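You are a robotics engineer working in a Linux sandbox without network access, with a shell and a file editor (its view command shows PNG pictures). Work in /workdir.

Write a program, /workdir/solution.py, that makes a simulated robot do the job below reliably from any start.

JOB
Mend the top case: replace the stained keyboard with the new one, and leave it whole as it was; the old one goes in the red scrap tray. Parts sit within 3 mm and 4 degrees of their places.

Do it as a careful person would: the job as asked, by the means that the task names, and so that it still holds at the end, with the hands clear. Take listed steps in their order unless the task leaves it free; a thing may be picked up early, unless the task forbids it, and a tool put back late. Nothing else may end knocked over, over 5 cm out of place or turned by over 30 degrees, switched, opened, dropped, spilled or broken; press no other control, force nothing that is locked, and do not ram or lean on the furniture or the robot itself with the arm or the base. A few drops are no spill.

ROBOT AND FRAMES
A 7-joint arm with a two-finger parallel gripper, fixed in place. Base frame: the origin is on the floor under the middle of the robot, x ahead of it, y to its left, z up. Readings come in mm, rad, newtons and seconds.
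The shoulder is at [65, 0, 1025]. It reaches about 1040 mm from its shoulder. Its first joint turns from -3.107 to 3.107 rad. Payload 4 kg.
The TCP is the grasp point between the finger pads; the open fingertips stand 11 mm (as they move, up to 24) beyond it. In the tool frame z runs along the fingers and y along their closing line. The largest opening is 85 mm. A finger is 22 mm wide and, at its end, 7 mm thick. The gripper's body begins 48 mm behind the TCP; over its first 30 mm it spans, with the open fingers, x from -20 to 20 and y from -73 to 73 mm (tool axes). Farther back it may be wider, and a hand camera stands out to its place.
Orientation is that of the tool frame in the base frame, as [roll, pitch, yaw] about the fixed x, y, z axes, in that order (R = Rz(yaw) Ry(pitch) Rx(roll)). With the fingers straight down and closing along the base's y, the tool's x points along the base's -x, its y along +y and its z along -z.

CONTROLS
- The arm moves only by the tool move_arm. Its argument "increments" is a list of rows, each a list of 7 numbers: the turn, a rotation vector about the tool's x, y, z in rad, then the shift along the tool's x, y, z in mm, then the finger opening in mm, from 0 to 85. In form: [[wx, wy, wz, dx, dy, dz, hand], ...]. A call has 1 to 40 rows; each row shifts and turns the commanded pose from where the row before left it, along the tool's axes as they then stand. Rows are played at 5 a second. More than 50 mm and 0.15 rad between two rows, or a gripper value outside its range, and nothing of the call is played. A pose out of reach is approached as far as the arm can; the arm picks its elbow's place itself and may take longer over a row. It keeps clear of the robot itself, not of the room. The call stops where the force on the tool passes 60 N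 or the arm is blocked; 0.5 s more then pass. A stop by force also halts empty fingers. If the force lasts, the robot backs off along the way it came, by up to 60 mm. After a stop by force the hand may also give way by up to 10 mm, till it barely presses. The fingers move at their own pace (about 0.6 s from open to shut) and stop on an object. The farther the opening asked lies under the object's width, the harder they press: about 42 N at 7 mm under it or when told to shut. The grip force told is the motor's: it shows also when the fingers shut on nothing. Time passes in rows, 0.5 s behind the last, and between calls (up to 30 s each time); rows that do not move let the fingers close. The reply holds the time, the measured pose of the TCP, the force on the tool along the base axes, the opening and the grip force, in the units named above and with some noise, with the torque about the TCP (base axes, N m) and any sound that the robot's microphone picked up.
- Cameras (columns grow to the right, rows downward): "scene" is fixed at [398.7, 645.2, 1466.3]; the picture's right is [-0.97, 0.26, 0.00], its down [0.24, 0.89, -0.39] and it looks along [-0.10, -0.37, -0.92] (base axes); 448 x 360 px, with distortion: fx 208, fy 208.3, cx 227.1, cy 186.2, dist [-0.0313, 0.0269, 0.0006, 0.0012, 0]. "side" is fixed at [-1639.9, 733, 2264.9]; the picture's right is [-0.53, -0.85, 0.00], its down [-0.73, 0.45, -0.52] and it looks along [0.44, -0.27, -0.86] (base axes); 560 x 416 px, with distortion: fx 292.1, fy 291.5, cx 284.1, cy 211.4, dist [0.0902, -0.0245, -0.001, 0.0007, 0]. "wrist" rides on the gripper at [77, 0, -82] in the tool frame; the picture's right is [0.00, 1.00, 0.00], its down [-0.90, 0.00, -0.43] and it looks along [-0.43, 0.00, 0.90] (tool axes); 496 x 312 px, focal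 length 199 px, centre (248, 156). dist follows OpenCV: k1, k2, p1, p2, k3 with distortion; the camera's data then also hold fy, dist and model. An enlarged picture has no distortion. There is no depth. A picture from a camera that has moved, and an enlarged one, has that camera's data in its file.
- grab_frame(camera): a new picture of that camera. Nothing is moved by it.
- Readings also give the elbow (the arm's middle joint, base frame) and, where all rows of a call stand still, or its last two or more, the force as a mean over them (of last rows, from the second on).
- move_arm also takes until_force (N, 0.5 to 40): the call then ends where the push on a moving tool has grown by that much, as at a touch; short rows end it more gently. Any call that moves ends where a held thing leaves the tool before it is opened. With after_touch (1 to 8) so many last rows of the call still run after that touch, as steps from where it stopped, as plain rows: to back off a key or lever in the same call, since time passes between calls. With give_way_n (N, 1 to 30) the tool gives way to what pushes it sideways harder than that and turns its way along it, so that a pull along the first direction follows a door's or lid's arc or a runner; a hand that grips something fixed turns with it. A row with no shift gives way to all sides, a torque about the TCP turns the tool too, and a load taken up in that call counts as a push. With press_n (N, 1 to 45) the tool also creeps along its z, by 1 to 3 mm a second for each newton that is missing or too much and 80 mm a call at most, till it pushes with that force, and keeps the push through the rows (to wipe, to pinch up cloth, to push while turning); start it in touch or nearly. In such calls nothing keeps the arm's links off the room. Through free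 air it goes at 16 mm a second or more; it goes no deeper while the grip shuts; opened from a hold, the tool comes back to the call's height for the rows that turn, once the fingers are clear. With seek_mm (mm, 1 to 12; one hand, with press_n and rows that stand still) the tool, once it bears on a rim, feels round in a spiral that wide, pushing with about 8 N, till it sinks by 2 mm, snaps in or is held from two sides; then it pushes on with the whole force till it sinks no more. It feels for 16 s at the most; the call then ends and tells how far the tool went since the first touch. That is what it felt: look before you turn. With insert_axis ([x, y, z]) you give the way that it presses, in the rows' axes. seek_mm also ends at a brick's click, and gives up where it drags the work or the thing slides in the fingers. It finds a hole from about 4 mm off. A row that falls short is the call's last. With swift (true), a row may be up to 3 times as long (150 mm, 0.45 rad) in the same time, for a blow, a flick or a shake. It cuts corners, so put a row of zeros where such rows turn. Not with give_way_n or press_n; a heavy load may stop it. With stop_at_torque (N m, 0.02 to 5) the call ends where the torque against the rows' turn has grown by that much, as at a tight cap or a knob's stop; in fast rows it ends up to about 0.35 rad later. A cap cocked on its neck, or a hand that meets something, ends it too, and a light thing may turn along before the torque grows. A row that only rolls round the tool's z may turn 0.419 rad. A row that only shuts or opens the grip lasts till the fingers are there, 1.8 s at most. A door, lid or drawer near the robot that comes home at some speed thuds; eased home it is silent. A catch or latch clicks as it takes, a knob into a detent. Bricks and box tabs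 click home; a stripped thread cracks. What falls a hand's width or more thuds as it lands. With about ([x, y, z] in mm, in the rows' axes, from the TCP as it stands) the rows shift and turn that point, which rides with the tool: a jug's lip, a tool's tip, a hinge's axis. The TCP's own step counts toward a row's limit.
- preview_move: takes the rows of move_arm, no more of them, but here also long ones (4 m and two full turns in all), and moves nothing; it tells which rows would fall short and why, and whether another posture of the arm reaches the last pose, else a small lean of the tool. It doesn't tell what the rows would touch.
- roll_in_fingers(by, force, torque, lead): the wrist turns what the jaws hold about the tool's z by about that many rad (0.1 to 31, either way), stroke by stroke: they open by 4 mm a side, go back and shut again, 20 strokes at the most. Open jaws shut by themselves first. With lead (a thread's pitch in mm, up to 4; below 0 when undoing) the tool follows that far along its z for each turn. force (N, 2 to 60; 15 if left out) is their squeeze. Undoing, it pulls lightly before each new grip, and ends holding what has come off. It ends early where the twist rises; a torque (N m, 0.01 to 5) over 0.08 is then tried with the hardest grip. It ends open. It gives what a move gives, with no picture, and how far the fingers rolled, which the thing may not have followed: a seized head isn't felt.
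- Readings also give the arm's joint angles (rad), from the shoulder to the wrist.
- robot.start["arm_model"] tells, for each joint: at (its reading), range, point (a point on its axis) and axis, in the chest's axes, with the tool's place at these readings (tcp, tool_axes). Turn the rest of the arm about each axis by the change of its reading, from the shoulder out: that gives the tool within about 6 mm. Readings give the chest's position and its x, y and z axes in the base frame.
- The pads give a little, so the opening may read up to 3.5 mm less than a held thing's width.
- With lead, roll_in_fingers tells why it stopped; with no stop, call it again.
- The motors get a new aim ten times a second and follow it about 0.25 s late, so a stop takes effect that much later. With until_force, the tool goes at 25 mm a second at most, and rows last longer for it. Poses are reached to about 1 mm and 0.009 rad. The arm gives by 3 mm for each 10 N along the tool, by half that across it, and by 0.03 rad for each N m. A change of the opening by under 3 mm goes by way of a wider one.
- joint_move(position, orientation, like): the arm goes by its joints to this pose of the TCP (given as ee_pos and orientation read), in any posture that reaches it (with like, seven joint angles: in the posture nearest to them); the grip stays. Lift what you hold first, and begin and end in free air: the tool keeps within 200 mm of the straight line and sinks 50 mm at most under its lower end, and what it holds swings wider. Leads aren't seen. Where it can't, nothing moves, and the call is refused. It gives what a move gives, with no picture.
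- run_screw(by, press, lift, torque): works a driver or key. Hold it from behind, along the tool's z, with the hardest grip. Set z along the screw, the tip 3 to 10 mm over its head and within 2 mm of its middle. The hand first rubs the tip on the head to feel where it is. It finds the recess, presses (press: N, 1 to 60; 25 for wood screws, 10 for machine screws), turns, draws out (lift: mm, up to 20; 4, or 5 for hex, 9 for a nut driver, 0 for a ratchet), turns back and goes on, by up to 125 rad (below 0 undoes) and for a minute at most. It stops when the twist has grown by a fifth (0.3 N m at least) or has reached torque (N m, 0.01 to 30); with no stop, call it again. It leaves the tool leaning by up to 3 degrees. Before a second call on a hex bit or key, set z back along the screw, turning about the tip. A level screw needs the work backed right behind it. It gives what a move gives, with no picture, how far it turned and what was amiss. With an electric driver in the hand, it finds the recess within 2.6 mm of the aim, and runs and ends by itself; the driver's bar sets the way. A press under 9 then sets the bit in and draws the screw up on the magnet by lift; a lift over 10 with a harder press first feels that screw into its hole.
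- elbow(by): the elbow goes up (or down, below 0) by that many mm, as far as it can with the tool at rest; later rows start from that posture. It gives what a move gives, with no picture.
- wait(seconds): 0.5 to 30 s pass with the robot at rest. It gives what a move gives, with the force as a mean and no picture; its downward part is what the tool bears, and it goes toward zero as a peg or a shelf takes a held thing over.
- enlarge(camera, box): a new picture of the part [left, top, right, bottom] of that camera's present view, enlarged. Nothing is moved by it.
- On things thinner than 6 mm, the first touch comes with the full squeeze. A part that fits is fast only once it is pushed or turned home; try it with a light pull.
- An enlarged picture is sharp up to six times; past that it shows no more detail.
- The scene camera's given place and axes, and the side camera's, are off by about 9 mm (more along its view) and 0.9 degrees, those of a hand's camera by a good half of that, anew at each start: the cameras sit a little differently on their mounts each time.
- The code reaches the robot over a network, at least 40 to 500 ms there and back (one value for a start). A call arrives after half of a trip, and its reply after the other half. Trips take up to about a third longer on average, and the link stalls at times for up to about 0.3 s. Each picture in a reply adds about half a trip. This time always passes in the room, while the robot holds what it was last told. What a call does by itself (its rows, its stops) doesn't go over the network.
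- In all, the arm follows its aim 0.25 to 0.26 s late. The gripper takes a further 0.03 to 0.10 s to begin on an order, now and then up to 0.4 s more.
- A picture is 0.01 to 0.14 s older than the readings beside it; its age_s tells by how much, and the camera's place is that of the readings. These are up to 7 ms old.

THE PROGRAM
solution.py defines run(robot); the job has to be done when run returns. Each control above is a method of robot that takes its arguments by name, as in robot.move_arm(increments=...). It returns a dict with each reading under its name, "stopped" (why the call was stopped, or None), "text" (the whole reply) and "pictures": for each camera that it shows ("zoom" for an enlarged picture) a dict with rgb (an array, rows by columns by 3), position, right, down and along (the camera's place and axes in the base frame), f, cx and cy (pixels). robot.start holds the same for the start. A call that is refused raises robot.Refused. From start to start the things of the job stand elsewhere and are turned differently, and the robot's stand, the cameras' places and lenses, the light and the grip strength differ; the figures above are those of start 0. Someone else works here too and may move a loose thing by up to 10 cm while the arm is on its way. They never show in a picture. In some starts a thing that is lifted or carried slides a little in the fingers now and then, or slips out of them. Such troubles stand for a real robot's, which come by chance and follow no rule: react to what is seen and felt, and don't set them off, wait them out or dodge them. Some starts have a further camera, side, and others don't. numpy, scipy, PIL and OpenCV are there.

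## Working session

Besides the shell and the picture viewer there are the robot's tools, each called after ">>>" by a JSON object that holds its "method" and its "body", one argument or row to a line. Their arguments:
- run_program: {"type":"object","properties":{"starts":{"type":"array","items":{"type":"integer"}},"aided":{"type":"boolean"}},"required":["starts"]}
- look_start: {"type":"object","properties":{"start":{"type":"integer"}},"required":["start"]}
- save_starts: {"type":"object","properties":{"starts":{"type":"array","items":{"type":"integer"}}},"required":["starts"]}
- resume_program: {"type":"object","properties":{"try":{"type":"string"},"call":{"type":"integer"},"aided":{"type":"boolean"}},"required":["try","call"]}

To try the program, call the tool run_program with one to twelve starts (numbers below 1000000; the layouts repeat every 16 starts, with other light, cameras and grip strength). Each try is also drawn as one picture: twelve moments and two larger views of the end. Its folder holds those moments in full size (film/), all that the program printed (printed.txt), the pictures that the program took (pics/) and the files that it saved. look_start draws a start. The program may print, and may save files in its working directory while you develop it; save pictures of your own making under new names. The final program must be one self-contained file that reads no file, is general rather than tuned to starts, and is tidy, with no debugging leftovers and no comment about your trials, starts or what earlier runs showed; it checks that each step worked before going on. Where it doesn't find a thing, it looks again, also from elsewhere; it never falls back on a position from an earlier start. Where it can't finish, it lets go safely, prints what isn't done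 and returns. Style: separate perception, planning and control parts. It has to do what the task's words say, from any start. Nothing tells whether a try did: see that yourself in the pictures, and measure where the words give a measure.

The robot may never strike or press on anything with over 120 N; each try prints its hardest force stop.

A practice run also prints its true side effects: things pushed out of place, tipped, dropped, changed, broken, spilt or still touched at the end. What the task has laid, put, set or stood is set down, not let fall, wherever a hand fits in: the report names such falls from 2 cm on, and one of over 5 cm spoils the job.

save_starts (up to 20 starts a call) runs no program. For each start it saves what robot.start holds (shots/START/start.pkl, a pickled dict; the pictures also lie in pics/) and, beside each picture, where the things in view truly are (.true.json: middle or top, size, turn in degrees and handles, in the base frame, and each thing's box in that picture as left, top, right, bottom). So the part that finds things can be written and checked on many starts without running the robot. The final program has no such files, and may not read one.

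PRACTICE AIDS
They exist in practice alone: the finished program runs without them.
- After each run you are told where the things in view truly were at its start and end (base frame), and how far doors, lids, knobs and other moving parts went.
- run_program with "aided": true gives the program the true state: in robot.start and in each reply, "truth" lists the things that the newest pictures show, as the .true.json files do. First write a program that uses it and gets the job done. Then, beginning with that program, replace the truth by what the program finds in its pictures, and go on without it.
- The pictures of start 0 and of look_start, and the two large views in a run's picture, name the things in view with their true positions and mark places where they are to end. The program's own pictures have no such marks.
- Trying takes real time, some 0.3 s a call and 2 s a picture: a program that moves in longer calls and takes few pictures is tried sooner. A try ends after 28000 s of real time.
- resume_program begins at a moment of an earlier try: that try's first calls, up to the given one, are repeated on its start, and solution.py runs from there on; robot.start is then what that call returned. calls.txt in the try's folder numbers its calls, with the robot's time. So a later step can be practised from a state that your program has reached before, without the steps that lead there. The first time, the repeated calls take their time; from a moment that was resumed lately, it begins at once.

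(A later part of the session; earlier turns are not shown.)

```bash
cd /workdir && cat src/c_see.py
```

```text
# ======================================================================================
# Perception: pictures
# ======================================================================================

def camera_pose(picture):
    axes = np.stack([picture['right'], picture['down'], picture['along']], 1)
    return frame(Rotation.from_matrix(axes).as_matrix(), picture['position'])


class HandCamera:
    """The wrist camera's mount as given, and the correction that calibration finds."""

    def __init__(self, mount):
        self.mount = mount
        self.correction = np.eye(4)
        self.doubt = 7.0

    def in_tool(self):
        return self.mount @ self.correction


class View:
    """A picture that tells its colour at points of the room."""

    def __init__(self, picture, hand=None, opening=0.0):
        self.rgb = np.asarray(picture['rgb'], np.float32)
        self.given = camera_pose(picture)
        self.focal = np.array([picture['f'], picture.get('fy', picture['f'])], float)
        self.centre = np.array([picture['cx'], picture['cy']], float)
        self.distortion = picture.get('dist')
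        self.hand, self.opening = hand, opening

    @property
    def pose(self):
        return self.given @ self.hand.correction if self.hand else self.given

    @property
    def tool(self):
        return self.given @ inv(self.hand.mount)

    def pixels(self, points):
        local = apply(inv(self.pose), points)
        xy = local[..., :2] / np.maximum(local[..., 2:], 1e-3)
        if self.distortion is not None:
            k1, k2, p1, p2, k3 = self.distortion
            xy = np.clip(xy, -2, 2)
            x, y = xy[..., 0], xy[..., 1]
            r2 = x * x + y * y
            gain = np.where(r2 < 3, 1 + r2 * (k1 + r2 * (k2 + r2 * k3)), 9)
            xy = np.stack([x * gain + 2 * p1 * x * y + p2 * (r2 + 2 * x * x),
                           y * gain + 2 * p2 * x * y + p1 * (r2 + 2 * y * y)], -1)
        return np.clip(xy * self.focal + self.centre, -1e4, 1e4)

    def behind_gripper(self, points):
        """True where the line of sight crosses the outline of the narrowly opened fingers."""
        eye = self.hand.in_tool()[:3, 3]
        rays = apply(inv(self.tool), points) - eye
        hits = eye + rays * ((eye[0] - FINGER_WIDTH / 2) / np.maximum(-rays[..., :1], 1e-3))
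        y, z = np.abs(hits[..., 1]) - self.hand.doubt, hits[..., 2] - self.hand.doubt
        half = self.opening / 2
        outline = np.interp(z, [-62, -27, -17, -14, 11, 13, 21],
                            [62 + half / 3, half + 34, half + 30, half + 13, half + 12,
                             half + 7, half + 7])
        return (z < 21) & (y < outline)

    def sample(self, points):
        """Colours at a grid of points, and which of them the picture shows."""
        points = np.asarray(points, float)
        at = (self.pixels(points) - 0.5).astype(np.float32)
        height, width = self.rgb.shape[:2]
        shown = ((at >= 1) & (at <= [width - 2, height - 2])).all(-1)
        if self.hand:
            shown &= ~self.behind_gripper(points)
        rows = at.reshape(-1, at.shape[-2], 2)
        colours = cv2.remap(self.rgb, rows, None, cv2.INTER_CUBIC, borderMode=cv2.BORDER_REPLICATE)
        return colours.reshape(points.shape), shown

    def grain(self, points):
        """Width of a pixel at these points."""
        return apply(inv(self.pose), points)[..., 2] / self.focal[0]

    def plan(self, pose, size, scale):
        """The xy plane of a pose, drawn true to scale: x by columns and y by rows."""
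        x, y = (np.arange(-round(s / 2 / scale), round(s / 2 / scale) + 1) * scale for s in size)
        return self.sample(apply(pose, np.stack([*np.meshgrid(x, y), np.zeros((len(y), len(x)))], -1)))


# ======================================================================================
# Perception: fitting poses
# ======================================================================================

# Model points, each seen on a plane through the camera (normals in the camera's axes).
Marks = namedtuple('Marks', 'view points planes grain tried')
Fit = namedtuple('Fit', 'pose support')


def sight_planes(view, pose, points, along, across):
    to_camera = inv(view.pose) @ pose
    turn = to_camera[:3, :3].T
    planes = unit(np.cross(apply(to_camera, points), along @ turn))
    return planes * np.sign(np.sum(planes * (across @ turn), 1, keepdims=True))


def peak_offset(before, peak, after):
    return np.clip(0.5 * (after - before) / np.maximum(2 * peak - before - after, 1e-9), -1, 1)


def edge_marks(view, pose, edge, span, tint=None):
    """Looks up to span to either side of each piece of a model edge for its picture.

    With a tint, the edge is where that colour falls most steeply. Without, it is the
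    first clear change of colour that is met from the inside."""
    grain = view.grain(apply(pose, edge[:, 0]))
    edge, grain = edge[grain > 0], grain[grain > 0]
    if not len(edge):
        return Marks(view, np.zeros((0, 3)), np.zeros((0, 3)), grain, 0)
    middle, half, outward = edge[:, 0], edge[:, 1], edge[:, 2]
    pixel = np.median(grain)
    step = max(pixel / 3, span / 60)
    across = np.arange(-np.ceil(span / step) - 5, np.ceil(span / step) + 6) * step
    along = np.linspace(-0.9, 0.9, 9)
    grid = (middle[:, None, None] + along[:, None, None] * half[:, None, None]
            + across[:, None] * outward[:, None, None])
    colours, shown = view.sample(apply(pose, grid))
    shown = shown.all(1)
    slope = ndimage.gaussian_filter1d(np.median(colours, 1), 1.5, axis=1, order=1, mode='nearest')
    slope = (norm(slope, axis=2) if tint is None else -slope @ unit(np.array(tint, float))) * 3
    inner = slope[:, 1:-1]
    peaks = (inner >= slope[:, :-2]) & (inner > slope[:, 2:]) & (np.abs(across[1:-1]) <= span)
    strength = np.where(peaks & shown[:, :-2] & shown[:, 2:], inner, 0)
    least = np.maximum(strength.max(1) * (0.3 if tint is None else 1), 3.0)
    clear = strength >= least[:, None]
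    in_view = shown[:, np.abs(across) <= min(span, 3 * pixel)].all(1)
    rows = np.flatnonzero(clear.any(1) & in_view)
    at = clear[rows].argmax(1) + 1
    shift = across[at] + step * peak_offset(*(slope[rows, at + i] for i in (-1, 0, 1)))
    seen = middle[rows] + shift[:, None] * outward[rows]
    return Marks(view, middle[rows], sight_planes(view, pose, seen, half[rows], outward[rows]),
                 grain[rows], in_view.sum())


def misfit(marks, pose, correction=None):
    """Distance of each model point from its plane, in pixels."""
    camera = marks.view.pose if correction is None else marks.view.given @ correction
    off = np.sum(marks.planes * apply(inv(camera) @ pose, marks.points), 1)
    return off / np.hypot(marks.grain, 0.25)


def robust_solve(residuals, priors, count, width):
    """Least squares that gives up on residuals far beyond width."""
    values = np.zeros(count)
    for scale in (4 * width, 2 * width, width):
        weights = 1 / (1 + (residuals(values) / scale) ** 2)
        values = least_squares(lambda v: np.r_[weights * residuals(v) / width, priors(v)], values,
                               x_scale='jac', max_nfev=6).x
    return values


def fit_pose(views, guess, measure, spans, slack):
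    """Refines a pose. slack is how far each of its six values may be expected to be off."""
    pose, marks = guess, []
    for span in spans:
        marks = [measure(view, pose, span) for view in views]
        if sum(len(m.points) for m in marks) < 6:
            return Fit(guess, 0.0)
        start = pose
        change = robust_solve(
            lambda v: np.concatenate([misfit(m, start @ twist(v)) for m in marks]),
            lambda v: untwist(inv(guess) @ start @ twist(v)) / slack, 6,
            max(0.4, 0.15 * span / np.median(np.concatenate([m.grain for m in marks]))))
        pose = start @ twist(change)
    agree = sum((np.abs(misfit(m, pose)) < 0.8).sum() for m in marks)
    return Fit(pose, agree / max(sum(m.tried for m in marks), 12))


def calibrate(views, case, hand):
    """Finds the hand camera's true mount and the case's pose together, from the holder's edge."""
    spread = 0.0
    for span in (20, 12, 6, 3, 2, 2):
        marks = [edge_marks(view, case, HOLDER_EDGE, span, BLUE) for view in views]
        start, correction = case, hand.correction

        def residuals(v):
            pose, mount = start @ flat(*v[:4]), correction @ twist(v[4:10])
            return np.concatenate([misfit(m, pose, mount) + spread + v[10] for m in marks])

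        def priors(v):
            mount = untwist(correction @ twist(v[4:10]))
            return np.r_[mount / [0.03, 0.03, 0.03, 10, 10, 20], (spread + v[10]) / 0.1]

        values = robust_solve(residuals, priors, 11, max(0.3, 0.15 * span))
        support = (np.abs(residuals(values)) < 0.8).sum() / max(sum(m.tried for m in marks), 1)
        case, hand.correction = start @ flat(*values[:4]), correction @ twist(values[4:10])
        spread += values[10]
    hand.doubt = 2.0
    return Fit(case, support)
```

```bash
cd /workdir && cat src/d_find.py
```

```text
# ======================================================================================
# Perception: finding things
# ======================================================================================

LYING = np.array([0.05, 0.05, 0.1, 10, 10, 6])
GRIPPED = np.array([0.01, 0.1, 0.01, 8, 0.6, 5])


def blur(image, sigma):
    return cv2.GaussianBlur(np.asarray(image, np.float32), (0, 0), sigma)


def tint_field(colours, shown, tint):
    """From 0 to 1: how surely each pixel has the strong colour that tint points to."""
    share = colours @ np.array(tint, np.float32) / (colours @ np.abs(tint) + 12)
    return np.clip((share - 0.15) / 0.15, 0, 1) * shown


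def edge_field(colours, shown):
    """Two channels: how surely an edge passes through each pixel, by its doubled angle."""
    gx, gy = (ndimage.gaussian_filter(colours, (1, 1, 0), order=o) for o in ((0, 1, 0), (1, 0, 0)))
    field = np.stack([(gx * gx - gy * gy).sum(2), (2 * gx * gy).sum(2)], -1)
    inside = ndimage.binary_erosion(shown, iterations=2)[..., None]
    return inside * field / (norm(field, axis=2, keepdims=True) + 12)


def relief_field(colours, shown, scale):
    """Fine light and dark detail, freed from the lighting."""
    grey, weight = np.log(np.maximum(colours.mean(2), 0) + 10), shown.astype(np.float32)

    def mean(image, width):
        return blur(image * weight, width / scale) / (blur(weight, width / scale) + 1e-6)

    detail = mean(grey, 0.7 * scale) - mean(grey, 5)
    return weight * detail / np.sqrt(mean(detail ** 2, 12) + 0.04 ** 2)


def box_stamp(size, scale, extent):
    x, y = (np.abs(np.arange(-round(e / 2 / scale), round(e / 2 / scale) + 1)) * scale for e in extent)
    return np.outer(np.clip((size[1] / 2 - y) / scale + 0.5, 0, 1),
                    np.clip((size[0] / 2 - x) / scale + 0.5, 0, 1))


def edge_stamp(edge, scale):
    reach = int(np.abs(edge[:, 0, :2]).max() / scale) + 12
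    stamp = np.zeros((2 * reach + 1, 2 * reach + 1, 2), np.float32)
    for middle, half, outward in edge:
        ends = [tuple(int(c) for c in np.round(16 * (p[:2] / scale + reach)))
                for p in (middle - half, middle + half)]
        angle = 2 * np.arctan2(outward[1], outward[0])
        cv2.line(stamp, *ends, (np.cos(angle), np.sin(angle)), 1, cv2.LINE_8, 4)
    return blur(stamp, 0.8)


def best_matches(field, stamp, scale, yaws):
    """For each yaw, the score and the pose in the field's plane where the stamp fits best."""
    field, stamp = np.float32(field), np.float32(stamp)
    height, width = stamp.shape[:2]
    reach = int(np.hypot(height, width) / 2)
    padded = cv2.copyMakeBorder(field, reach, reach, reach, reach, cv2.BORDER_CONSTANT)
    matches = []
    for yaw in yaws:
        warp = cv2.getRotationMatrix2D(((width - 1) / 2, (height - 1) / 2), -np.degrees(yaw), 1)
        warp[:, 2] += reach - (width - 1) / 2, reach - (height - 1) / 2
        turned = cv2.warpAffine(stamp, warp, (2 * reach + 1, 2 * reach + 1))
        if stamp.ndim == 3:
            turned = turned @ np.float32(flat(yaw=2 * yaw)[:2, :2].T)
        _, score, _, (column, row) = cv2.minMaxLoc(cv2.matchTemplate(padded, turned, cv2.TM_CCORR))
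        matches.append((score, flat((column - (field.shape[1] - 1) / 2) * scale,
                                    (row - (field.shape[0] - 1) / 2) * scale, 0, yaw)))
    return sorted(matches, key=lambda match: -match[0])


def find_tinted(view, plane, extent, scale, tint, stamp):
    """Score from 0 to 1 and rough pose of a strongly coloured shape that is alike end for end."""
    field = tint_field(*view.plan(plane, extent, scale), tint)
    score, place = best_matches(field, stamp, scale, np.radians(np.arange(0, 180, 2)))[0]
    return score / np.maximum(stamp, 0).sum(), plane @ place


def find_holder(view, plane, extent, scale):
    """Score and rough pose of the case, by the blue rim of its holder and its green board."""
    outer = np.add(HOLDER_SIZE, 60)
    rim = (box_stamp(np.add(HOLDER_SIZE, 4), scale, outer)
           - box_stamp(np.subtract(HOLDER_SIZE, 26), scale, outer))
    rim = blur(rim, 4 / scale)
    score, middle = find_tinted(view, plane, extent, scale, BLUE, rim - 0.5 * rim.mean())
    ways = [middle @ flat(yaw=yaw) @ inv(flat(*HOLDER_MIDDLE)) for yaw in (0, np.pi)]

    def greenness(case):
        colours, shown = view.plan(case @ flat(*TRACKPAD_BOARD), (70, 30), 5)
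        return np.mean(shown * (colours @ [-1, 1, 0]) / (colours.sum(2) + 30))

    return score, max(ways, key=greenness)


def find_tray(view, plane):
    """Pose of the tray's rim, which lies in the given plane."""
    outer = np.add(TRAY_SIZE, 50)
    stamp = 1.5 * box_stamp(TRAY_SIZE, 4, outer) - 0.5
    score, pose = find_tinted(view, plane, (800, 800), 4, RED, stamp)
    if score < 0.5:
        return None
    fit = fit_pose([view], pose, lambda v, p, span: edge_marks(v, p, TRAY_EDGE, span, RED),
                   (14, 7, 3), np.array([0.001, 0.001, 0.1, 20, 20, 1.5]))
    seen = edge_marks(view, fit.pose, TRAY_EDGE, 3, RED).points
    ends_seen = (np.abs(seen[:, 0]) > TRAY_SIZE[0] / 2 - 1).sum() >= 4
    return fit.pose if fit.support > 0.6 and ends_seen else None


def is_plain(view, pose, size):
    """True if the picture shows this patch, and no edge in it."""
    colours, shown = view.plan(pose, size, 2)
    slope = norm(ndimage.gaussian_gradient_magnitude(colours, (1, 1, 0)), axis=2)
    return shown.mean() > 0.97 and (slope[shown] > 12).mean() < 0.004


class SheetLook:
    """Recognises a sheet metal part by its outline and its holes."""

    def __init__(self, shape):
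        self.shape = shape
        self.outline = box_edge(shape.size, piece=min(16, shape.size[1] / 5))
        self.scale = 2.0 if shape.size[0] > 200 else 1.2
        rib = box_edge((shape.handle_size[0], HANDLE_WIDTH), (*shape.handle, 0))
        self.stamp = edge_stamp(np.vstack([self.outline, shape.holes, rib]), self.scale)

    def candidates(self, view, plane, extent, turn):
        found = []
        for height in (0, 14):
            level = raised(plane, height)
            field = edge_field(*view.plan(level, extent, self.scale))
            step = 4 * self.scale / self.shape.size[0]
            matches = best_matches(field, self.stamp, self.scale, np.arange(-turn, turn, step))
            found += [(score, level @ place) for score, place in matches[:2]]
        return [pose for _, pose in sorted(found, key=lambda match: -match[0])]

    def measure(self, view, pose, span):
        radius = norm(self.shape.holes[0, 1]) * 6
        outer = edge_marks(view, pose, self.outline, span)
        holes = edge_marks(view, pose, self.shape.holes, min(span, radius))
        return Marks(view, *(np.concatenate(pair) for pair in zip(outer[1:4], holes[1:4])),
                     outer.tried + holes.tried)

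    def fit(self, views, guess, slack, spans):
        fit = fit_pose(views, guess, self.measure, spans, slack)
        holes = [edge_marks(view, fit.pose, self.shape.holes, 1.5) for view in views]
        agree = sum((np.abs(misfit(marks, fit.pose)) < 1).sum() for marks in holes)
        return Fit(fit.pose, min(fit.support, 1.3 * agree / max(sum(m.tried for m in holes), 1)))


class KeyboardLook:
    """Recognises keyboards by the pattern on their backs, learnt from the one in the case."""

    PATCH = 11

    def __init__(self, view, pose):
        size = np.subtract(KEYBOARD.size, 4)
        self.pattern = relief_field(*view.plan(pose, size, 1), 1)
        self.stamp = relief_field(*view.plan(pose, size, 2), 2)
        self.middle = (np.array(self.pattern.shape[::-1]) - 1) // 2
        spots = [(x, y) for x in range(-140, 141, 20) for y in range(-44, 45, 22)]
        self.spots = np.array([s for s in spots if norm(np.subtract(s, KEYBOARD.handle)) > 26
                               and self.patch(s).std() > 0.4], int).reshape(-1, 2)

    def patch(self, spot):
        x, y = self.middle + spot
        return np.float32(self.pattern[y - self.PATCH:y + self.PATCH + 1,
                                       x - self.PATCH:x + self.PATCH + 1])

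    def candidates(self, view, plane, extent, turn):
        found = []
        for height in (0, 10, 20):
            level = raised(plane, height)
            field = relief_field(*view.plan(level, extent, 2), 2)
            score, place = best_matches(field, self.stamp, 2, np.arange(-turn, turn, 0.025))[0]
            found.append((score, level @ place))
        return [pose for _, pose in sorted(found, key=lambda match: -match[0])]

    def measure(self, view, pose, span):
        span = int(np.ceil(span)) + 1
        colours, shown = view.plan(pose, 2 * (self.middle + span), 1)
        field, reach = np.float32(relief_field(colours, shown, 1)), self.PATCH + span
        points, seen, tried = [], [], 0
        for spot in self.spots:
            x, y = self.middle + span + spot
            if not shown[y - self.PATCH:y + self.PATCH + 1, x - self.PATCH:x + self.PATCH + 1].all():
                continue
            tried += 1
            scores = cv2.matchTemplate(field[y - reach:y + reach + 1, x - reach:x + reach + 1],
                                       self.patch(spot), cv2.TM_CCOEFF_NORMED)
            _, best, _, (i, j) = cv2.minMaxLoc(scores)
            if best > 0.55 and 0 < i < 2 * span and 0 < j < 2 * span:
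                points.append([*spot, 0])
                seen.append([spot[0] + i - span + peak_offset(*scores[j, i - 1:i + 2]),
                             spot[1] + j - span + peak_offset(*scores[j - 1:j + 2, i]), 0])
        points, seen = (np.array(a + a, float).reshape(-1, 3) for a in (points, seen))
        along = np.repeat([[1.0, 0, 0], [0, 1, 0]], len(points) // 2, 0)
        return Marks(view, points, sight_planes(view, pose, seen, along, along[:, [1, 0, 2]]),
                     view.grain(apply(pose, points)), 2 * tried)

    def fit(self, views, guess, slack, spans):
        return fit_pose(views, guess, self.measure, spans, slack)


def cap_marks(view, pose, span):
    """Marks on the outline of a cap whose frame lies in the middle of its top."""
    eye = apply(inv(pose), view.pose[:3, 3])
    top = round_edge(CAP_RADIUS, (0, 0, -0.5), 20)
    foot = round_edge(CAP_RADIUS, (0, 0, -CAP_HEIGHT), 20)
    facing = top[:, 2] @ eye > CAP_RADIUS
    return edge_marks(view, pose, np.where(facing[:, None, None], foot, top), span)
```

```bash
cd /workdir && cat src/e_plan.py src/f_control.py
```

```text
# ======================================================================================
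# Planning
# ======================================================================================

CARRY_LEVEL = 29.0         # underside of a carried part, in the case's frame
TRAVEL_LEVEL = 45.0        # empty fingertips, in the case's frame
LANE_Y, LANE_X = -45.0, 200.0    # where long parts are turned, clear of what stands behind


def tool_down(heading, lean=0.0):
    """Fingers down with the camera on the side of heading; lean tips them toward that side."""
    return flat(yaw=heading) @ twist([np.pi, 0, 0, 0, 0, 0]) @ twist([0, lean, 0, 0, 0, 0])


class Reach:
    """Which tool poses suit the arm."""

    def __init__(self, start):
        model = start['arm_model']
        shoulder, elbow, wrist = (np.array(model['point'][i]) for i in (1, 3, 5))
        self.shoulder = shoulder + start['chest position']
        self.hand_length = norm(np.array(model['tcp']) - wrist)
        self.farthest = norm(elbow - shoulder) + norm(wrist - elbow) - 10
        self.nearest = 250.0

    def bearing(self, pose):
        return np.arctan2(*(pose[:3, 3] - self.shoulder)[1::-1])

    def wind(self, tool):
        """About the angle of the last joint: zero with the camera on the far side."""
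        return wrap(yaw_of(tool) - self.bearing(tool))

    def strain(self, tool):
        """By how much the wrist is too far from the shoulder or too near it."""
        distance = norm(tool[:3, 3] - self.hand_length * tool[:3, 2] - self.shoulder)
        return max(distance - self.farthest, self.nearest - distance, 0)

    def allows(self, tool):
        return self.strain(tool) == 0 and abs(self.wind(tool)) < 2.6


def viewpoint(reach, hand, target, heading, height, lean=0.3, ahead=0.0):
    """Tool pose that puts the camera over a point, or as nearly as the arm allows."""
    tool = tool_down(heading, lean)
    tool[:3, 3] = (np.array([ahead * np.cos(heading), ahead * np.sin(heading), height])
                   - tool[:3, :3] @ hand.in_tool()[:3, 3])
    bearing = reach.bearing(flat(*target))
    axis = np.array([np.sin(bearing), -np.cos(bearing), 0])
    options = [flat(*target) @ twist([*axis * angle, 0, 0, 0]) @ tool
               for angle in sorted(np.arange(-0.3, 0.7, 0.05), key=abs)]
    return min(options, key=reach.strain)


def side_heading(reach, pose):
    """The direction across a part's length that suits the wrist best."""
    ways = yaw_of(pose) + np.pi / 2, yaw_of(pose) - np.pi / 2
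    return min(ways, key=lambda heading: abs(wrap(heading - reach.bearing(pose))))


def handle_grasp(shape, heading, lean):
    """Tool pose in a part's frame, with the fingertips just clear of its face."""
    clearance = 1.6 + FINGER_WIDTH / 2 * abs(np.sin(lean))
    return flat(*shape.handle, clearance) @ tool_down(heading, lean) @ flat(z=-FINGER_REACH)


def choose_grasp(reach, shape, source, goals):
    """The most upright grasp that works at the source and at one of the goals."""
    options = []
    for lean in np.arange(-0.2, 0.75, 0.05):
        for heading in (0, np.pi):
            grasp = handle_grasp(shape, heading, round(lean, 2))
            for goal in goals:
                tools = [raised(pose @ grasp, by) for pose in (source, goal) for by in (0, 45)]
                if all(reach.allows(tool) for tool in tools):
                    winds = [reach.wind(tool) for tool in tools]
                    cost = 20 * abs(lean) + np.ptp(winds) + 0.3 * np.abs(winds).max()
                    options.append((cost, grasp, goal))
    return min(options, key=lambda option: option[0])[1:] if options else None


def cap_grasp(heading):
    """Tool pose in a frame at the middle of a cap's top."""
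    return flat(z=2 - CAP_HEIGHT) @ tool_down(heading) @ flat(z=-FINGER_REACH)


def level(pose, z):
    return flat(pose[0, 3], pose[1, 3], z, yaw_of(pose))


def route(case, shape, source, goal):
    """Level poses of a part on its way from over the source to over the goal."""
    source, goal = inv(case) @ source, inv(case) @ goal
    z = max(CARRY_LEVEL + shape.thickness, source[2, 3] + 8)
    way = [level(source, z), level(goal, z)]
    if shape.size[0] > 200 and abs(wrap(yaw_of(goal) - yaw_of(source))) > 0.3:
        ends = []
        for pose in way:
            along = pose[:3, 0] if abs(pose[1, 0]) > 0.7 else np.array([0, 1.0, 0])
            drawn = flat(*along * min(LANE_Y - pose[1, 3], 0) / along[1]) @ pose
            ends.append([pose, drawn, flat(np.clip(drawn[0, 3], -LANE_X, LANE_X),
                                           LANE_Y, z, yaw_of(pose))])
        way = ends[0] + ends[1][::-1]
    kept = [a for a, b in zip(way, way[1:]) if offset(shape, a, b) > 12] + way[-1:]
    return [case @ pose for pose in kept]


def offset(shape, pose, other):
    """The farthest that a corner of a part lies apart in two poses."""
    return norm(apply(pose, corners(shape.size)) - apply(other, corners(shape.size)), axis=1).max()


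def cap_spot(pin):
    """Where a cap waits: on the floor of the palm rest, in front of its pin."""
    return flat(np.sign(pin[0]) * (108 if pin[1] < 0 else 146), -82, CASE_FLOOR + CAP_HEIGHT)


BRACKET_SPOT = flat(102, -123, CASE_FLOOR + BRACKET.thickness)
PLATE_SPOTS = [flat(x, y, BENCH + PLATE.thickness, yaw) for x, y, yaw in
               [(0, -224, 0), (40, -224, 0), (-40, -224, 0), (80, -224, 0), (-80, -224, 0),
                (520, -90, np.pi / 2), (570, -90, np.pi / 2), (-470, -224, 0)]]


# ======================================================================================
# Control
# ======================================================================================

class Slipped(Exception):
    """The thing in the hand has left it."""


class Arm:
    """Moves the tool between poses, guards its touches and takes its pictures."""

    def __init__(self, robot):
        self.robot = robot
        self.reply = robot.start
        self.reach = Reach(robot.start)
        self.opening = min(robot.start['width'], 85.0)
        self.holding = False
        self.hand = HandCamera(inv(self.pose) @ camera_pose(robot.start['pictures']['wrist']))
        self.mounts = [self.hand.mount]

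    @property
    def pose(self):
        return frame(Rotation.from_euler('xyz', self.reply['orientation']).as_matrix(),
                     self.reply['ee_pos'])

    @property
    def force(self):
        return np.array(self.reply.get('mean force', self.reply['wrist_force']))

    def heard(self, sound):
        return any(line.startswith('heard') and sound in line
                   for line in self.reply['text'].splitlines())

    def play(self, rows, **guard):
        """Plays rows of turn and shift; returns why they were stopped, or None."""
        rows = [[*map(float, row), float(self.opening)] for row in rows]
        for first in range(0, len(rows), 40):
            self.reply = self.robot.move_arm(increments=rows[first:first + 40], **guard)
            if self.holding and self.reply['width'] < HANDLE_WIDTH / 2:
                self.holding = False
                raise Slipped
            if self.reply['stopped']:
                return self.reply['stopped']
        return None

    def rows_to(self, goal, step, turn_step, eased):
        """A straight way to the goal that turns the way round which the last joint allows."""
        start, joint = self.pose, self.reply['joint angles'][6]
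        wind = joint + wrap(self.reach.wind(start) - joint)
        turn = (self.reach.wind(goal) - wind
                + wrap(self.reach.bearing(goal) - self.reach.bearing(start)))
        lean = untwist(inv(flat(yaw=turn) @ start) @ goal)[:3]
        shift = goal[:3, 3] - start[:3, 3]
        count = max(norm(shift) / step, (abs(turn) + norm(lean)) / turn_step, 1e-3)
        shares = np.linspace(0, 1, int(np.ceil(count * (np.pi / 2 if eased else 1))) + 1)
        if eased:
            shares = (1 - np.cos(np.pi * shares)) / 2
        poses = [frame((flat(yaw=s * turn) @ start @ twist([*s * lean, 0, 0, 0]))[:3, :3],
                       start[:3, 3] + s * shift) for s in shares]
        return [untwist(inv(a) @ b) for a, b in zip(poses, poses[1:])]

    def error(self, goal):
        change = untwist(inv(self.pose) @ goal)
        return norm(change[3:]), norm(change[:3])

    def move(self, goal, opening=None):
        """Goes to a pose through free air."""
        if opening is not None:
            self.opening = opening
        pace = (25, 0.1) if self.holding else (45, 0.14)
        for _ in range(3):
            if self.play(self.rows_to(goal, *pace, eased=True) + [np.zeros(6)]):
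                if norm(self.force) > 20:
                    raise Unfinished('the arm has met something on its way')
            distance, angle = self.error(goal)
            if distance < 5 and angle < 0.03:
                return True
        return False

    def trim(self, goal, within=0.5, angle_within=0.003):
        """Corrects the pose until it is close to the goal."""
        for _ in range(6):
            distance, angle = self.error(goal)
            if distance <= within and angle <= angle_within:
                return
            change = untwist(inv(self.pose) @ goal) * (1 if distance > 1.5 else 0.8)
            self.play(self.rows_to(self.pose @ twist(change), 10, 0.05, False) + [np.zeros(6)])

    def feel(self, shift, force, step=2.0):
        """Shifts the tool until the push on it has grown by force; True if it has."""
        goal = flat(*shift) @ self.pose
        return self.play(self.rows_to(goal, step, 0.05, False), until_force=force) is not None

    def grip(self):
        """Shuts the fingers; True if they hold something as wide as a handle."""
        self.opening = 0.0
        self.play([np.zeros(6)] * 2)
        self.holding = abs(self.reply['width'] - HANDLE_WIDTH) < 2.5
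        return self.holding

    def release(self):
        """Opens the fingers in two stages, so that the thing stays where it stands."""
        self.holding = False
        for self.opening in (HANDLE_WIDTH + 4, READY_OPENING - 4):
            self.play([np.zeros(6)])

    def view(self, picture):
        """The pose readings are coarser than the camera's, so the mount is their running mean."""
        self.mounts.append(inv(self.pose) @ camera_pose(picture))
        first = self.mounts[0]
        self.hand.mount = first @ twist(np.mean([untwist(inv(first) @ m) for m in self.mounts], 0))
        return View(picture, self.hand, self.reply['width'])

    def look(self):
        return self.view(self.robot.grab_frame(camera='wrist')['pictures']['wrist'])

    def look_closely(self, point):
        """An enlarged picture round a point."""
        whole = self.robot.start['pictures']['wrist']
        here = View(whole, self.hand)
        here.given = self.pose @ self.hand.mount
        size = np.array(whole['rgb'].shape[1::-1])
        corner = np.clip(here.pixels(np.array(point)) - size / 12, 0, size * 5 / 6)
        box = [int(c) for c in (*corner, *(corner + size / 6))]
        return self.view(self.robot.enlarge(camera='wrist', box=box)['pictures']['zoom'])
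```

View /workdir/start0/pics/000_scene.png

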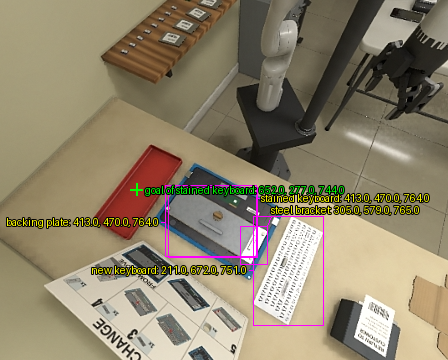

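View /workdir/start0/pics/000_wrist.png

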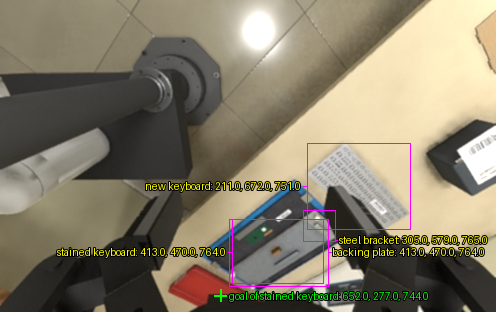

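```bash
cd /workdir && cat solution.py | head -150; cat dev/t_cal.py; cat dev/t_find.py; cat dev/mont.py; ls runs/*; cat shots/1/pics/*wrist*.true.json | head -60
```

```text
import numpy as np, cv2, pickle, json
from scipy.spatial.transform import Rotation as Rot

def Rof(rpy): return Rot.from_euler('xyz', rpy).as_matrix()
def down(yaw_deg, pitch_deg=0.0):
    """tool down; yaw 0: camera on the -x side. pitch>0 leans fingers forward (away from the camera)"""
    R0=np.array([[-1,0,0],[0,1,0],[0,0,-1.]])
    return Rot.from_euler('z',yaw_deg,degrees=True).as_matrix()@Rot.from_euler('y',-pitch_deg,degrees=True).as_matrix()@R0
class Arm:
    def __init__(s,robot):
        s.r=robot; s.last=robot.start; s.p=np.array(s.last['ee_pos'],float); s.R=Rof(s.last['orientation']); s.hand=min(85,s.last['width']); s.n=0
    def sync(s):
        s.p=np.array(s.last['ee_pos'],float); s.R=Rof(s.last['orientation'])
    def rows(s,p,R,hand,step=45,ang=0.14):
        p=np.array(p,float)
        rv=Rot.from_matrix(s.R.T@R).as_rotvec(); d=p-s.p
        n=max(1,int(np.ceil(np.linalg.norm(d)/step)),int(np.ceil(np.linalg.norm(rv)/ang)))
        out=[]; Rc=s.R
        for i in range(n):
            out.append([*map(float,rv/n),*map(float,Rc.T@(d/n)),float(hand)])
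            Rc=Rc@Rot.from_rotvec(rv/n).as_matrix()
        return out
    def go(s,p,R=None,hand=None,step=45,settle=0,**kw):
        R=s.R if R is None else R
        hand=s.hand if hand is None else hand
        rows=s.rows(p,R,hand,step)+[[0,0,0,0,0,0,float(hand)]]*settle
        for i in range(0,len(rows),40):
            s.last=s.r.move_arm(increments=rows[i:i+40],**kw)
            if s.last['stopped']: break
        s.hand=hand; s.p=np.array(p,float); s.R=R
        if s.last['stopped']: s.sync()
        l=s.last
        print('go',np.round(p,1),'->',l['ee_pos'],l['orientation'],'F',l['wrist_force'],'w',l['width'],l['finger_force'],l['stopped'], 't',l['clock'])
        return l
    def save(s,name,pic):
        cv2.imwrite(name+'.png',pic['rgb'][:,:,::-1]); pickle.dump(dict(pic,ee=s.last['ee_pos'],ori=s.last['orientation']),open(name+'.pkl','wb'))
    def shot(s,name,cam='wrist'):
        r=s.r.grab_frame(camera=cam); s.save(name,r['pictures'][cam]); return r
    def zoom(s,name,box,cam='wrist'):
        r=s.r.enlarge(camera=cam,box=[int(b) for b in box]); s.save(name,r['pictures']['zoom']); return r
def proj(pic,P):
    d=np.asarray(P,float)-pic['position']
    z=d@pic['along']
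    return np.stack([pic['cx']+pic['f']*(d@pic['right'])/z,pic['cy']+pic['f']*(d@pic['down'])/z],-1)
class X(Arm):
    def tr(s,name,near=None):
        c=[t for t in s.last.get('truth',[]) if t['name']==name and 'centre' in t]
        if near is not None: c.sort(key=lambda t:np.linalg.norm(np.array(t['centre'])-near))
        return c[0] if c else None
    def heard(s): return [l for l in s.last['text'].split('\n') if 'heard' in l]
    def fine(s,p,R=None):
        s.go(p,R,settle=1)
    def touch(s,dz,f=4):
        r=s.go(s.p+[0,0,dz],step=2,until_force=f); print('   touch',r['ee_pos'],s.heard()); return r
    def zat(s,name,P,half=41):
        pic=s.pic; c=proj(pic,P); h=half*312/496
        c[0]=np.clip(c[0],half,496-half); c[1]=np.clip(c[1],h,312-h)
        s.zoom(name,[c[0]-half,c[1]-h,c[0]+half,c[1]+h])
    def look(s,name):
        r=s.shot(name); s.pic=r['pictures']['wrist']; s.truth=r.get('truth'); return r
    def tell(s,*names):
        for t in s.truth:
            if t['name'] in names and 'centre' in t: print('   TRUE',t['name'],t['centre'],t['yaw'],t['tilt'],t['foot_top_z'])
def run(robot):
    a=X(robot)
    C=np.array([525,90,0.]); U=np.array([0,-1,0.]); V=np.array([1,0,0.])
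    def W(u,v,z): return C+u*U+v*V+[0,0,z]
    def cam_at(P,R): return P-R@np.array([77,0,-82.])
    pts={'s0':(-186,-166,750),'s1':(186,-166,750),'s2':(-186,88,750),'s3':(186,88,750),'c0':(-164,-44,773),'c1':(-164,44,773),'c2':(164,-44,771),'c3':(164,44,771)}
    views=[((0,-80,1020),0,-25),((-60,-40,1030),-90,-20),((0,-10,1020),-179,-25),((0,80,1000),-179,0),((60,-40,1030),-265,-20),((-120,20,900),-179,-25),((120,20,900),-179,-25),((0,-60,960),-179,-40)]
    for k,(p,yaw,pit) in enumerate(views):
        R=down(yaw,pit); a.go(cam_at(W(*p),R),R,hand=0,settle=3)
        a.look(f'v{k}')
        for n,q in pts.items():
            c=proj(a.pic,W(*q))
            if 12<c[0]<484 and 12<c[1]<300 and not (c[1]>165 and abs(c[0]-243)<25+(c[1]-165)*1.6): a.zat(f'v{k}_{n}',W(*q))
    R=down(-179)
    for tgt in [W(164,44,810),W(-164,44,810),W(0,-212,800)]:
        a.go(tgt,R,hand=30,settle=1)
        for i in range(5):
            e=tgt-np.array(a.last['ee_pos']); print('  err',e.round(1)); a.go(a.p+e,settle=1)
        off=a.p-tgt
        for i in range(3):
            a.go(a.p-[0,0,3],step=1,settle=1)
        a.go(a.p+[0,0,30])
import pickle,glob,time
exec(open('src/a_geometry.py').read()); exec(open('src/c_see.py').read())
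FINGER_WIDTH=22; BLUE=(-1,0,1)
s,c=0.4301,0.9028; M=frame(np.array([[0,1,0],[-c,0,-s],[-s,0,c]]).T,[77,0,-82])
D='runs/006_start1/'
def load(n,h,w=0): return View(pickle.load(open(n,'rb')),h,w)
for tint in [(-1,0,1),(-1,0,0),(-1,-0.5,0)]:
  BLUE=tint
  for size in [(384,264),(383.5,263.5)]:
    HOLDER_EDGE=box_edge(size,(0,-30.5,0),rounding=12)
    h=HandCamera(M); views=[load(D+f'v{k}.pkl',h) for k in range(8)]
    t=time.time(); f=calibrate(views,flat(531,85,755,-np.pi/2+0.02),h)
    print(tint,size,untwist(h.correction).round(4),f.pose[:3,3].round(2),round(yaw_of(f.pose)+np.pi/2,4),round(f.support,2),round(time.time()-t,1))
    print('    ',[ (round(np.median(r),2),round(np.median(abs(r-np.median(r))),2)) for r in [misfit(edge_marks(v,f.pose,HOLDER_EDGE,2,BLUE),f.pose).astype(float) for v in views]].__repr__().replace('np.float64',''))
# zoomed: holder size
h.correction=twist([-5.3e-3,-8e-4,5.2e-3,-2.59,2.93,-13.74]); 
E=box_edge((384,264),(0,-30.5,0),piece=8,rounding=4)
acc={}
for n in sorted(glob.glob(D+'v?_*.pkl')):
    v=load(n,h); P=flat(525,90.1,750,-np.pi/2); m=edge_marks(v,P,E,2,(-1,0,1))
    r=-misfit(m,P)*np.hypot(m.grain,.25)
    for p,e in zip(m.points,r):
        k='u+' if p[0]>191 else 'u-' if p[0]<-191 else 'v+' if p[1]>0 else 'v-'
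        acc.setdefault(k,[]).append(e)
print({k:(np.median(v).round(2),np.std(v).round(2),len(v)) for k,v in acc.items()})
import pickle,glob,time,json
for f in sorted(glob.glob('src/[a-e]_*.py')): exec(open(f).read())
for s in range(16):
    d=pickle.load(open(f'shots/{s}/start.pkl','rb'))
    T=[t for f in glob.glob(f'shots/{s}/pics/*.true.json') for t in json.load(open(f))['things']]
    pl=[t for t in T if t['name']=='backing plate'][0]
    out=[]
    for c,p in d['pictures'].items():
        t=time.time(); v=View(p); sc,pose=find_holder(v,flat(65,0,750),(1900,1900),6)
        out.append(f"{c} {sc:.2f} {(pose[:2,3]-pl['centre'][:2]).round()} {np.degrees(wrap(yaw_of(pose)-np.radians(pl['yaw']))):.0f} {time.time()-t:.1f}s")
    print(s,' | '.join(out))
import sys,cv2,numpy as np
# mont.py out cols scale files...
out,cols,sc=sys.argv[1],int(sys.argv[2]),float(sys.argv[3])
ims=[]
for f in sys.argv[4:]:
    im=cv2.imread(f)
    if im is None: print('missing',f); continue
    im=cv2.resize(im,None,fx=sc,fy=sc,interpolation=cv2.INTER_CUBIC if sc>1 else cv2.INTER_AREA)
    cv2.putText(im,'/'.join(f.split('/')[-2:])[-40:],(3,12),0,0.42,(0,255,255),1)
    ims.append(im)
H=max(i.shape[0] for i in ims); W=max(i.shape[1] for i in ims)
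rows=(len(ims)+cols-1)//cols
M=np.zeros((H*rows,W*cols,3),np.uint8)
for k,im in enumerate(ims):
    M[k//cols*H:k//cols*H+im.shape[0],k%cols*W:k%cols*W+im.shape[1]]=im
cv2.imwrite(out,M)
runs/002_start1:
pics

runs/003_start1:
br.pkl
br.png
calls.txt
capA.pkl
capA.png
capB.pkl
capB.png
film
film.png
kb.pkl
kb.png
kbz.pkl
kbz.png
leaf.pkl
leaf.png
leafz.pkl
leafz.png
leafz0.pkl
leafz0.png
leafz1.pkl
leafz1.png
leafz2.pkl
leafz2.png
leafz3.pkl
leafz3.png
leafz4.pkl
leafz4.png
leafz5.pkl
leafz5.png
left.pkl
left.png
mid.pkl
mid.png
midz.pkl
midz.png
pics
printed.txt
right.pkl
right.png
solution.py
top.pkl
top.png
top2.pkl
top2.png

runs/004_start1:
above.pkl
above.png
at.pkl
at.png
calls.txt
film
film.png
held.pkl
held.png
heldz.pkl
heldz.png
pics
postz.pkl
postz.png
printed.txt
solution.py
tbl.pkl
tbl.png
up.pkl
up.png
upz.pkl
upz.png

runs/005_start1:
br0.pkl
br0.png
br0a.pkl
br0a.png
br0b.pkl
br0b.png
br1.pkl
br1.png
br1a.pkl
br1a.png
br1b.pkl
br1b.png
br2.pkl
br2.png
calls.txt
cap0.pkl
cap0.png
cap1.pkl
cap1.png
cap2.pkl
cap2.png
cap3.pkl
cap3.png
empty.pkl
empty.png
empty0.pkl
empty0.png
empty1.pkl
empty1.png
empty2.pkl
empty2.png
empty3.pkl
empty3.png
film
film.png
kb0.pkl
kb0.png
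kb0z.pkl
kb0z.png
kb1.pkl
kb1.png
kb2.pkl
kb2.png
palm.pkl
palm.png
palmL.pkl
palmL.png
palmR.pkl
palmR.png
pics
pl0.pkl
pl0.png
pl1.pkl
pl1.png
pl2.pkl
pl2.png
printed.txt
solution.py

runs/006_start1:
calls.txt
film
film.png
pics
printed.txt
solution.py
v0.pkl
v0.png
v0_c0.pkl
v0_c0.png
v0_c2.pkl
v0_c2.png
v0_s0.pkl
v0_s0.png
v0_s1.pkl
v0_s1.png
v1.pkl
v1.png
v1_c0.pkl
v1_c0.png
v1_c1.pkl
v1_c1.png
v1_s0.pkl
v1_s0.png
v1_s2.pkl
v1_s2.png
v2.pkl
v2.png
v2_c0.pkl
v2_c0.png
v2_c1.pkl
v2_c1.png
v2_c2.pkl
v2_c2.png
v2_c3.pkl
v2_c3.png
v2_s2.pkl
v2_s2.png
v2_s3.pkl
v2_s3.png
v3.pkl
v3.png
v3_c0.pkl
v3_c0.png
v3_c1.pkl
v3_c1.png
v3_c2.pkl
v3_c2.png
v3_c3.pkl
v3_c3.png
v3_s2.pkl
v3_s2.png
v3_s3.pkl
v3_s3.png
v4.pkl
v4.png
v4_c2.pkl
v4_c2.png
v4_c3.pkl
v4_c3.png
v4_s1.pkl
v4_s1.png
v4_s3.pkl
v4_s3.png
v5.pkl
v5.png
v5_c1.pkl
v5_c1.png
v5_s2.pkl
v5_s2.png
v6.pkl
v6.png
v6_c3.pkl
v6_c3.png
v6_s3.pkl
v6_s3.png
v7.pkl
v7.png
v7_c0.pkl
v7_c0.png
v7_c1.pkl
v7_c1.png
v7_c2.pkl
v7_c2.png
v7_c3.pkl
v7_c3.png
v7_s2.pkl
v7_s2.png
v7_s3.pkl
v7_s3.png
{"time_s": 0.0, "things": [{"name": "new keyboard", "centre": [637.0, 397.0, 751.0], "size": [310.0, 116.0, 21.0], "yaw": 173.0, "tilt": 0, "foot_top_z": [740.0, 761.0], "box": [316, 132, 409, 239]}, {"name": "backing plate", "centre": [525.0, 90.0, 764.0], "size": [342.0, 112.0, 11.0], "yaw": -90.0, "tilt": 0, "foot_top_z": [758.0, 770.0], "box": [139, 131, 292, 179]}, {"name": "steel bracket", "centre": [525.0, 243.0, 765.0], "size": [40.0, 120.0, 11.0], "yaw": -90.0, "tilt": 0, "foot_top_z": [760.0, 771.0], "box": [287, 129, 312, 181]}, {"name": "retaining cap", "centre": [481.0, 254.0, 767.0], "size": [12.0, 12.0, 11.0], "yaw": -90.0, "tilt": 0, "foot_top_z": [762.0, 773.0], "box": [304, 134, 312, 142]}, {"name": "retaining cap", "centre":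 [569.0, 254.0, 767.0], "size": [12.0, 12.0, 11.0], "yaw": -90.0, "tilt": 0, "foot_top_z": [762.0, 773.0], "box": [299, 172, 306, 180]}, {"name": "retaining cap", "centre": [481.0, -74.0, 766.0], "size": [12.0, 12.0, 11.0], "yaw": -90.0, "tilt": 0, "foot_top_z": [760.0, 771.0], "box": [138, 135, 147, 142]}, {"name": "retaining cap", "centre": [569.0, -74.0, 766.0], "size": [12.0, 12.0, 11.0], "yaw": -90.0, "tilt": 0, "foot_top_z": [760.0, 771.0], "box": [148, 173, 156, 180]}, {"name": "stained keyboard", "centre": [525.0, 90.0, 764.0], "size": [310.0, 116.0, 21.0], "yaw": -90.0, "tilt": 0, "foot_top_z": [753.0, 774.0], "box": [148, 130, 292, 180]}, {"name": "red scrap tray", "top": [465.0, -233.0, 744.0], "size": [146.0, 340.0], "yaw": -92.0}, {"name": "leaflet", "centre": [768.0, 44.0, 873.0], "size": [420.0, 193.0, 265.0], "yaw": -88.0, "tilt": 0, "foot_top_z": [740.0, 1005.0], "box": [104, 204, 307, 312]}]}
```

```bash
cd /workdir && R=runs/005_start1; python3 dev/mont.py /tmp/m.png 3 1 runs/006_start1/v2.png runs/006_start1/v5.png runs/006_start1/v1.png $R/br0.png $R/br1.png $R/pl0.png $R/pl1.png $R/kb0.png $R/kb1.png $R/empty.png runs/003_start1/kb.png runs/004_start1/heldz.png
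```

```text
(no output)
```

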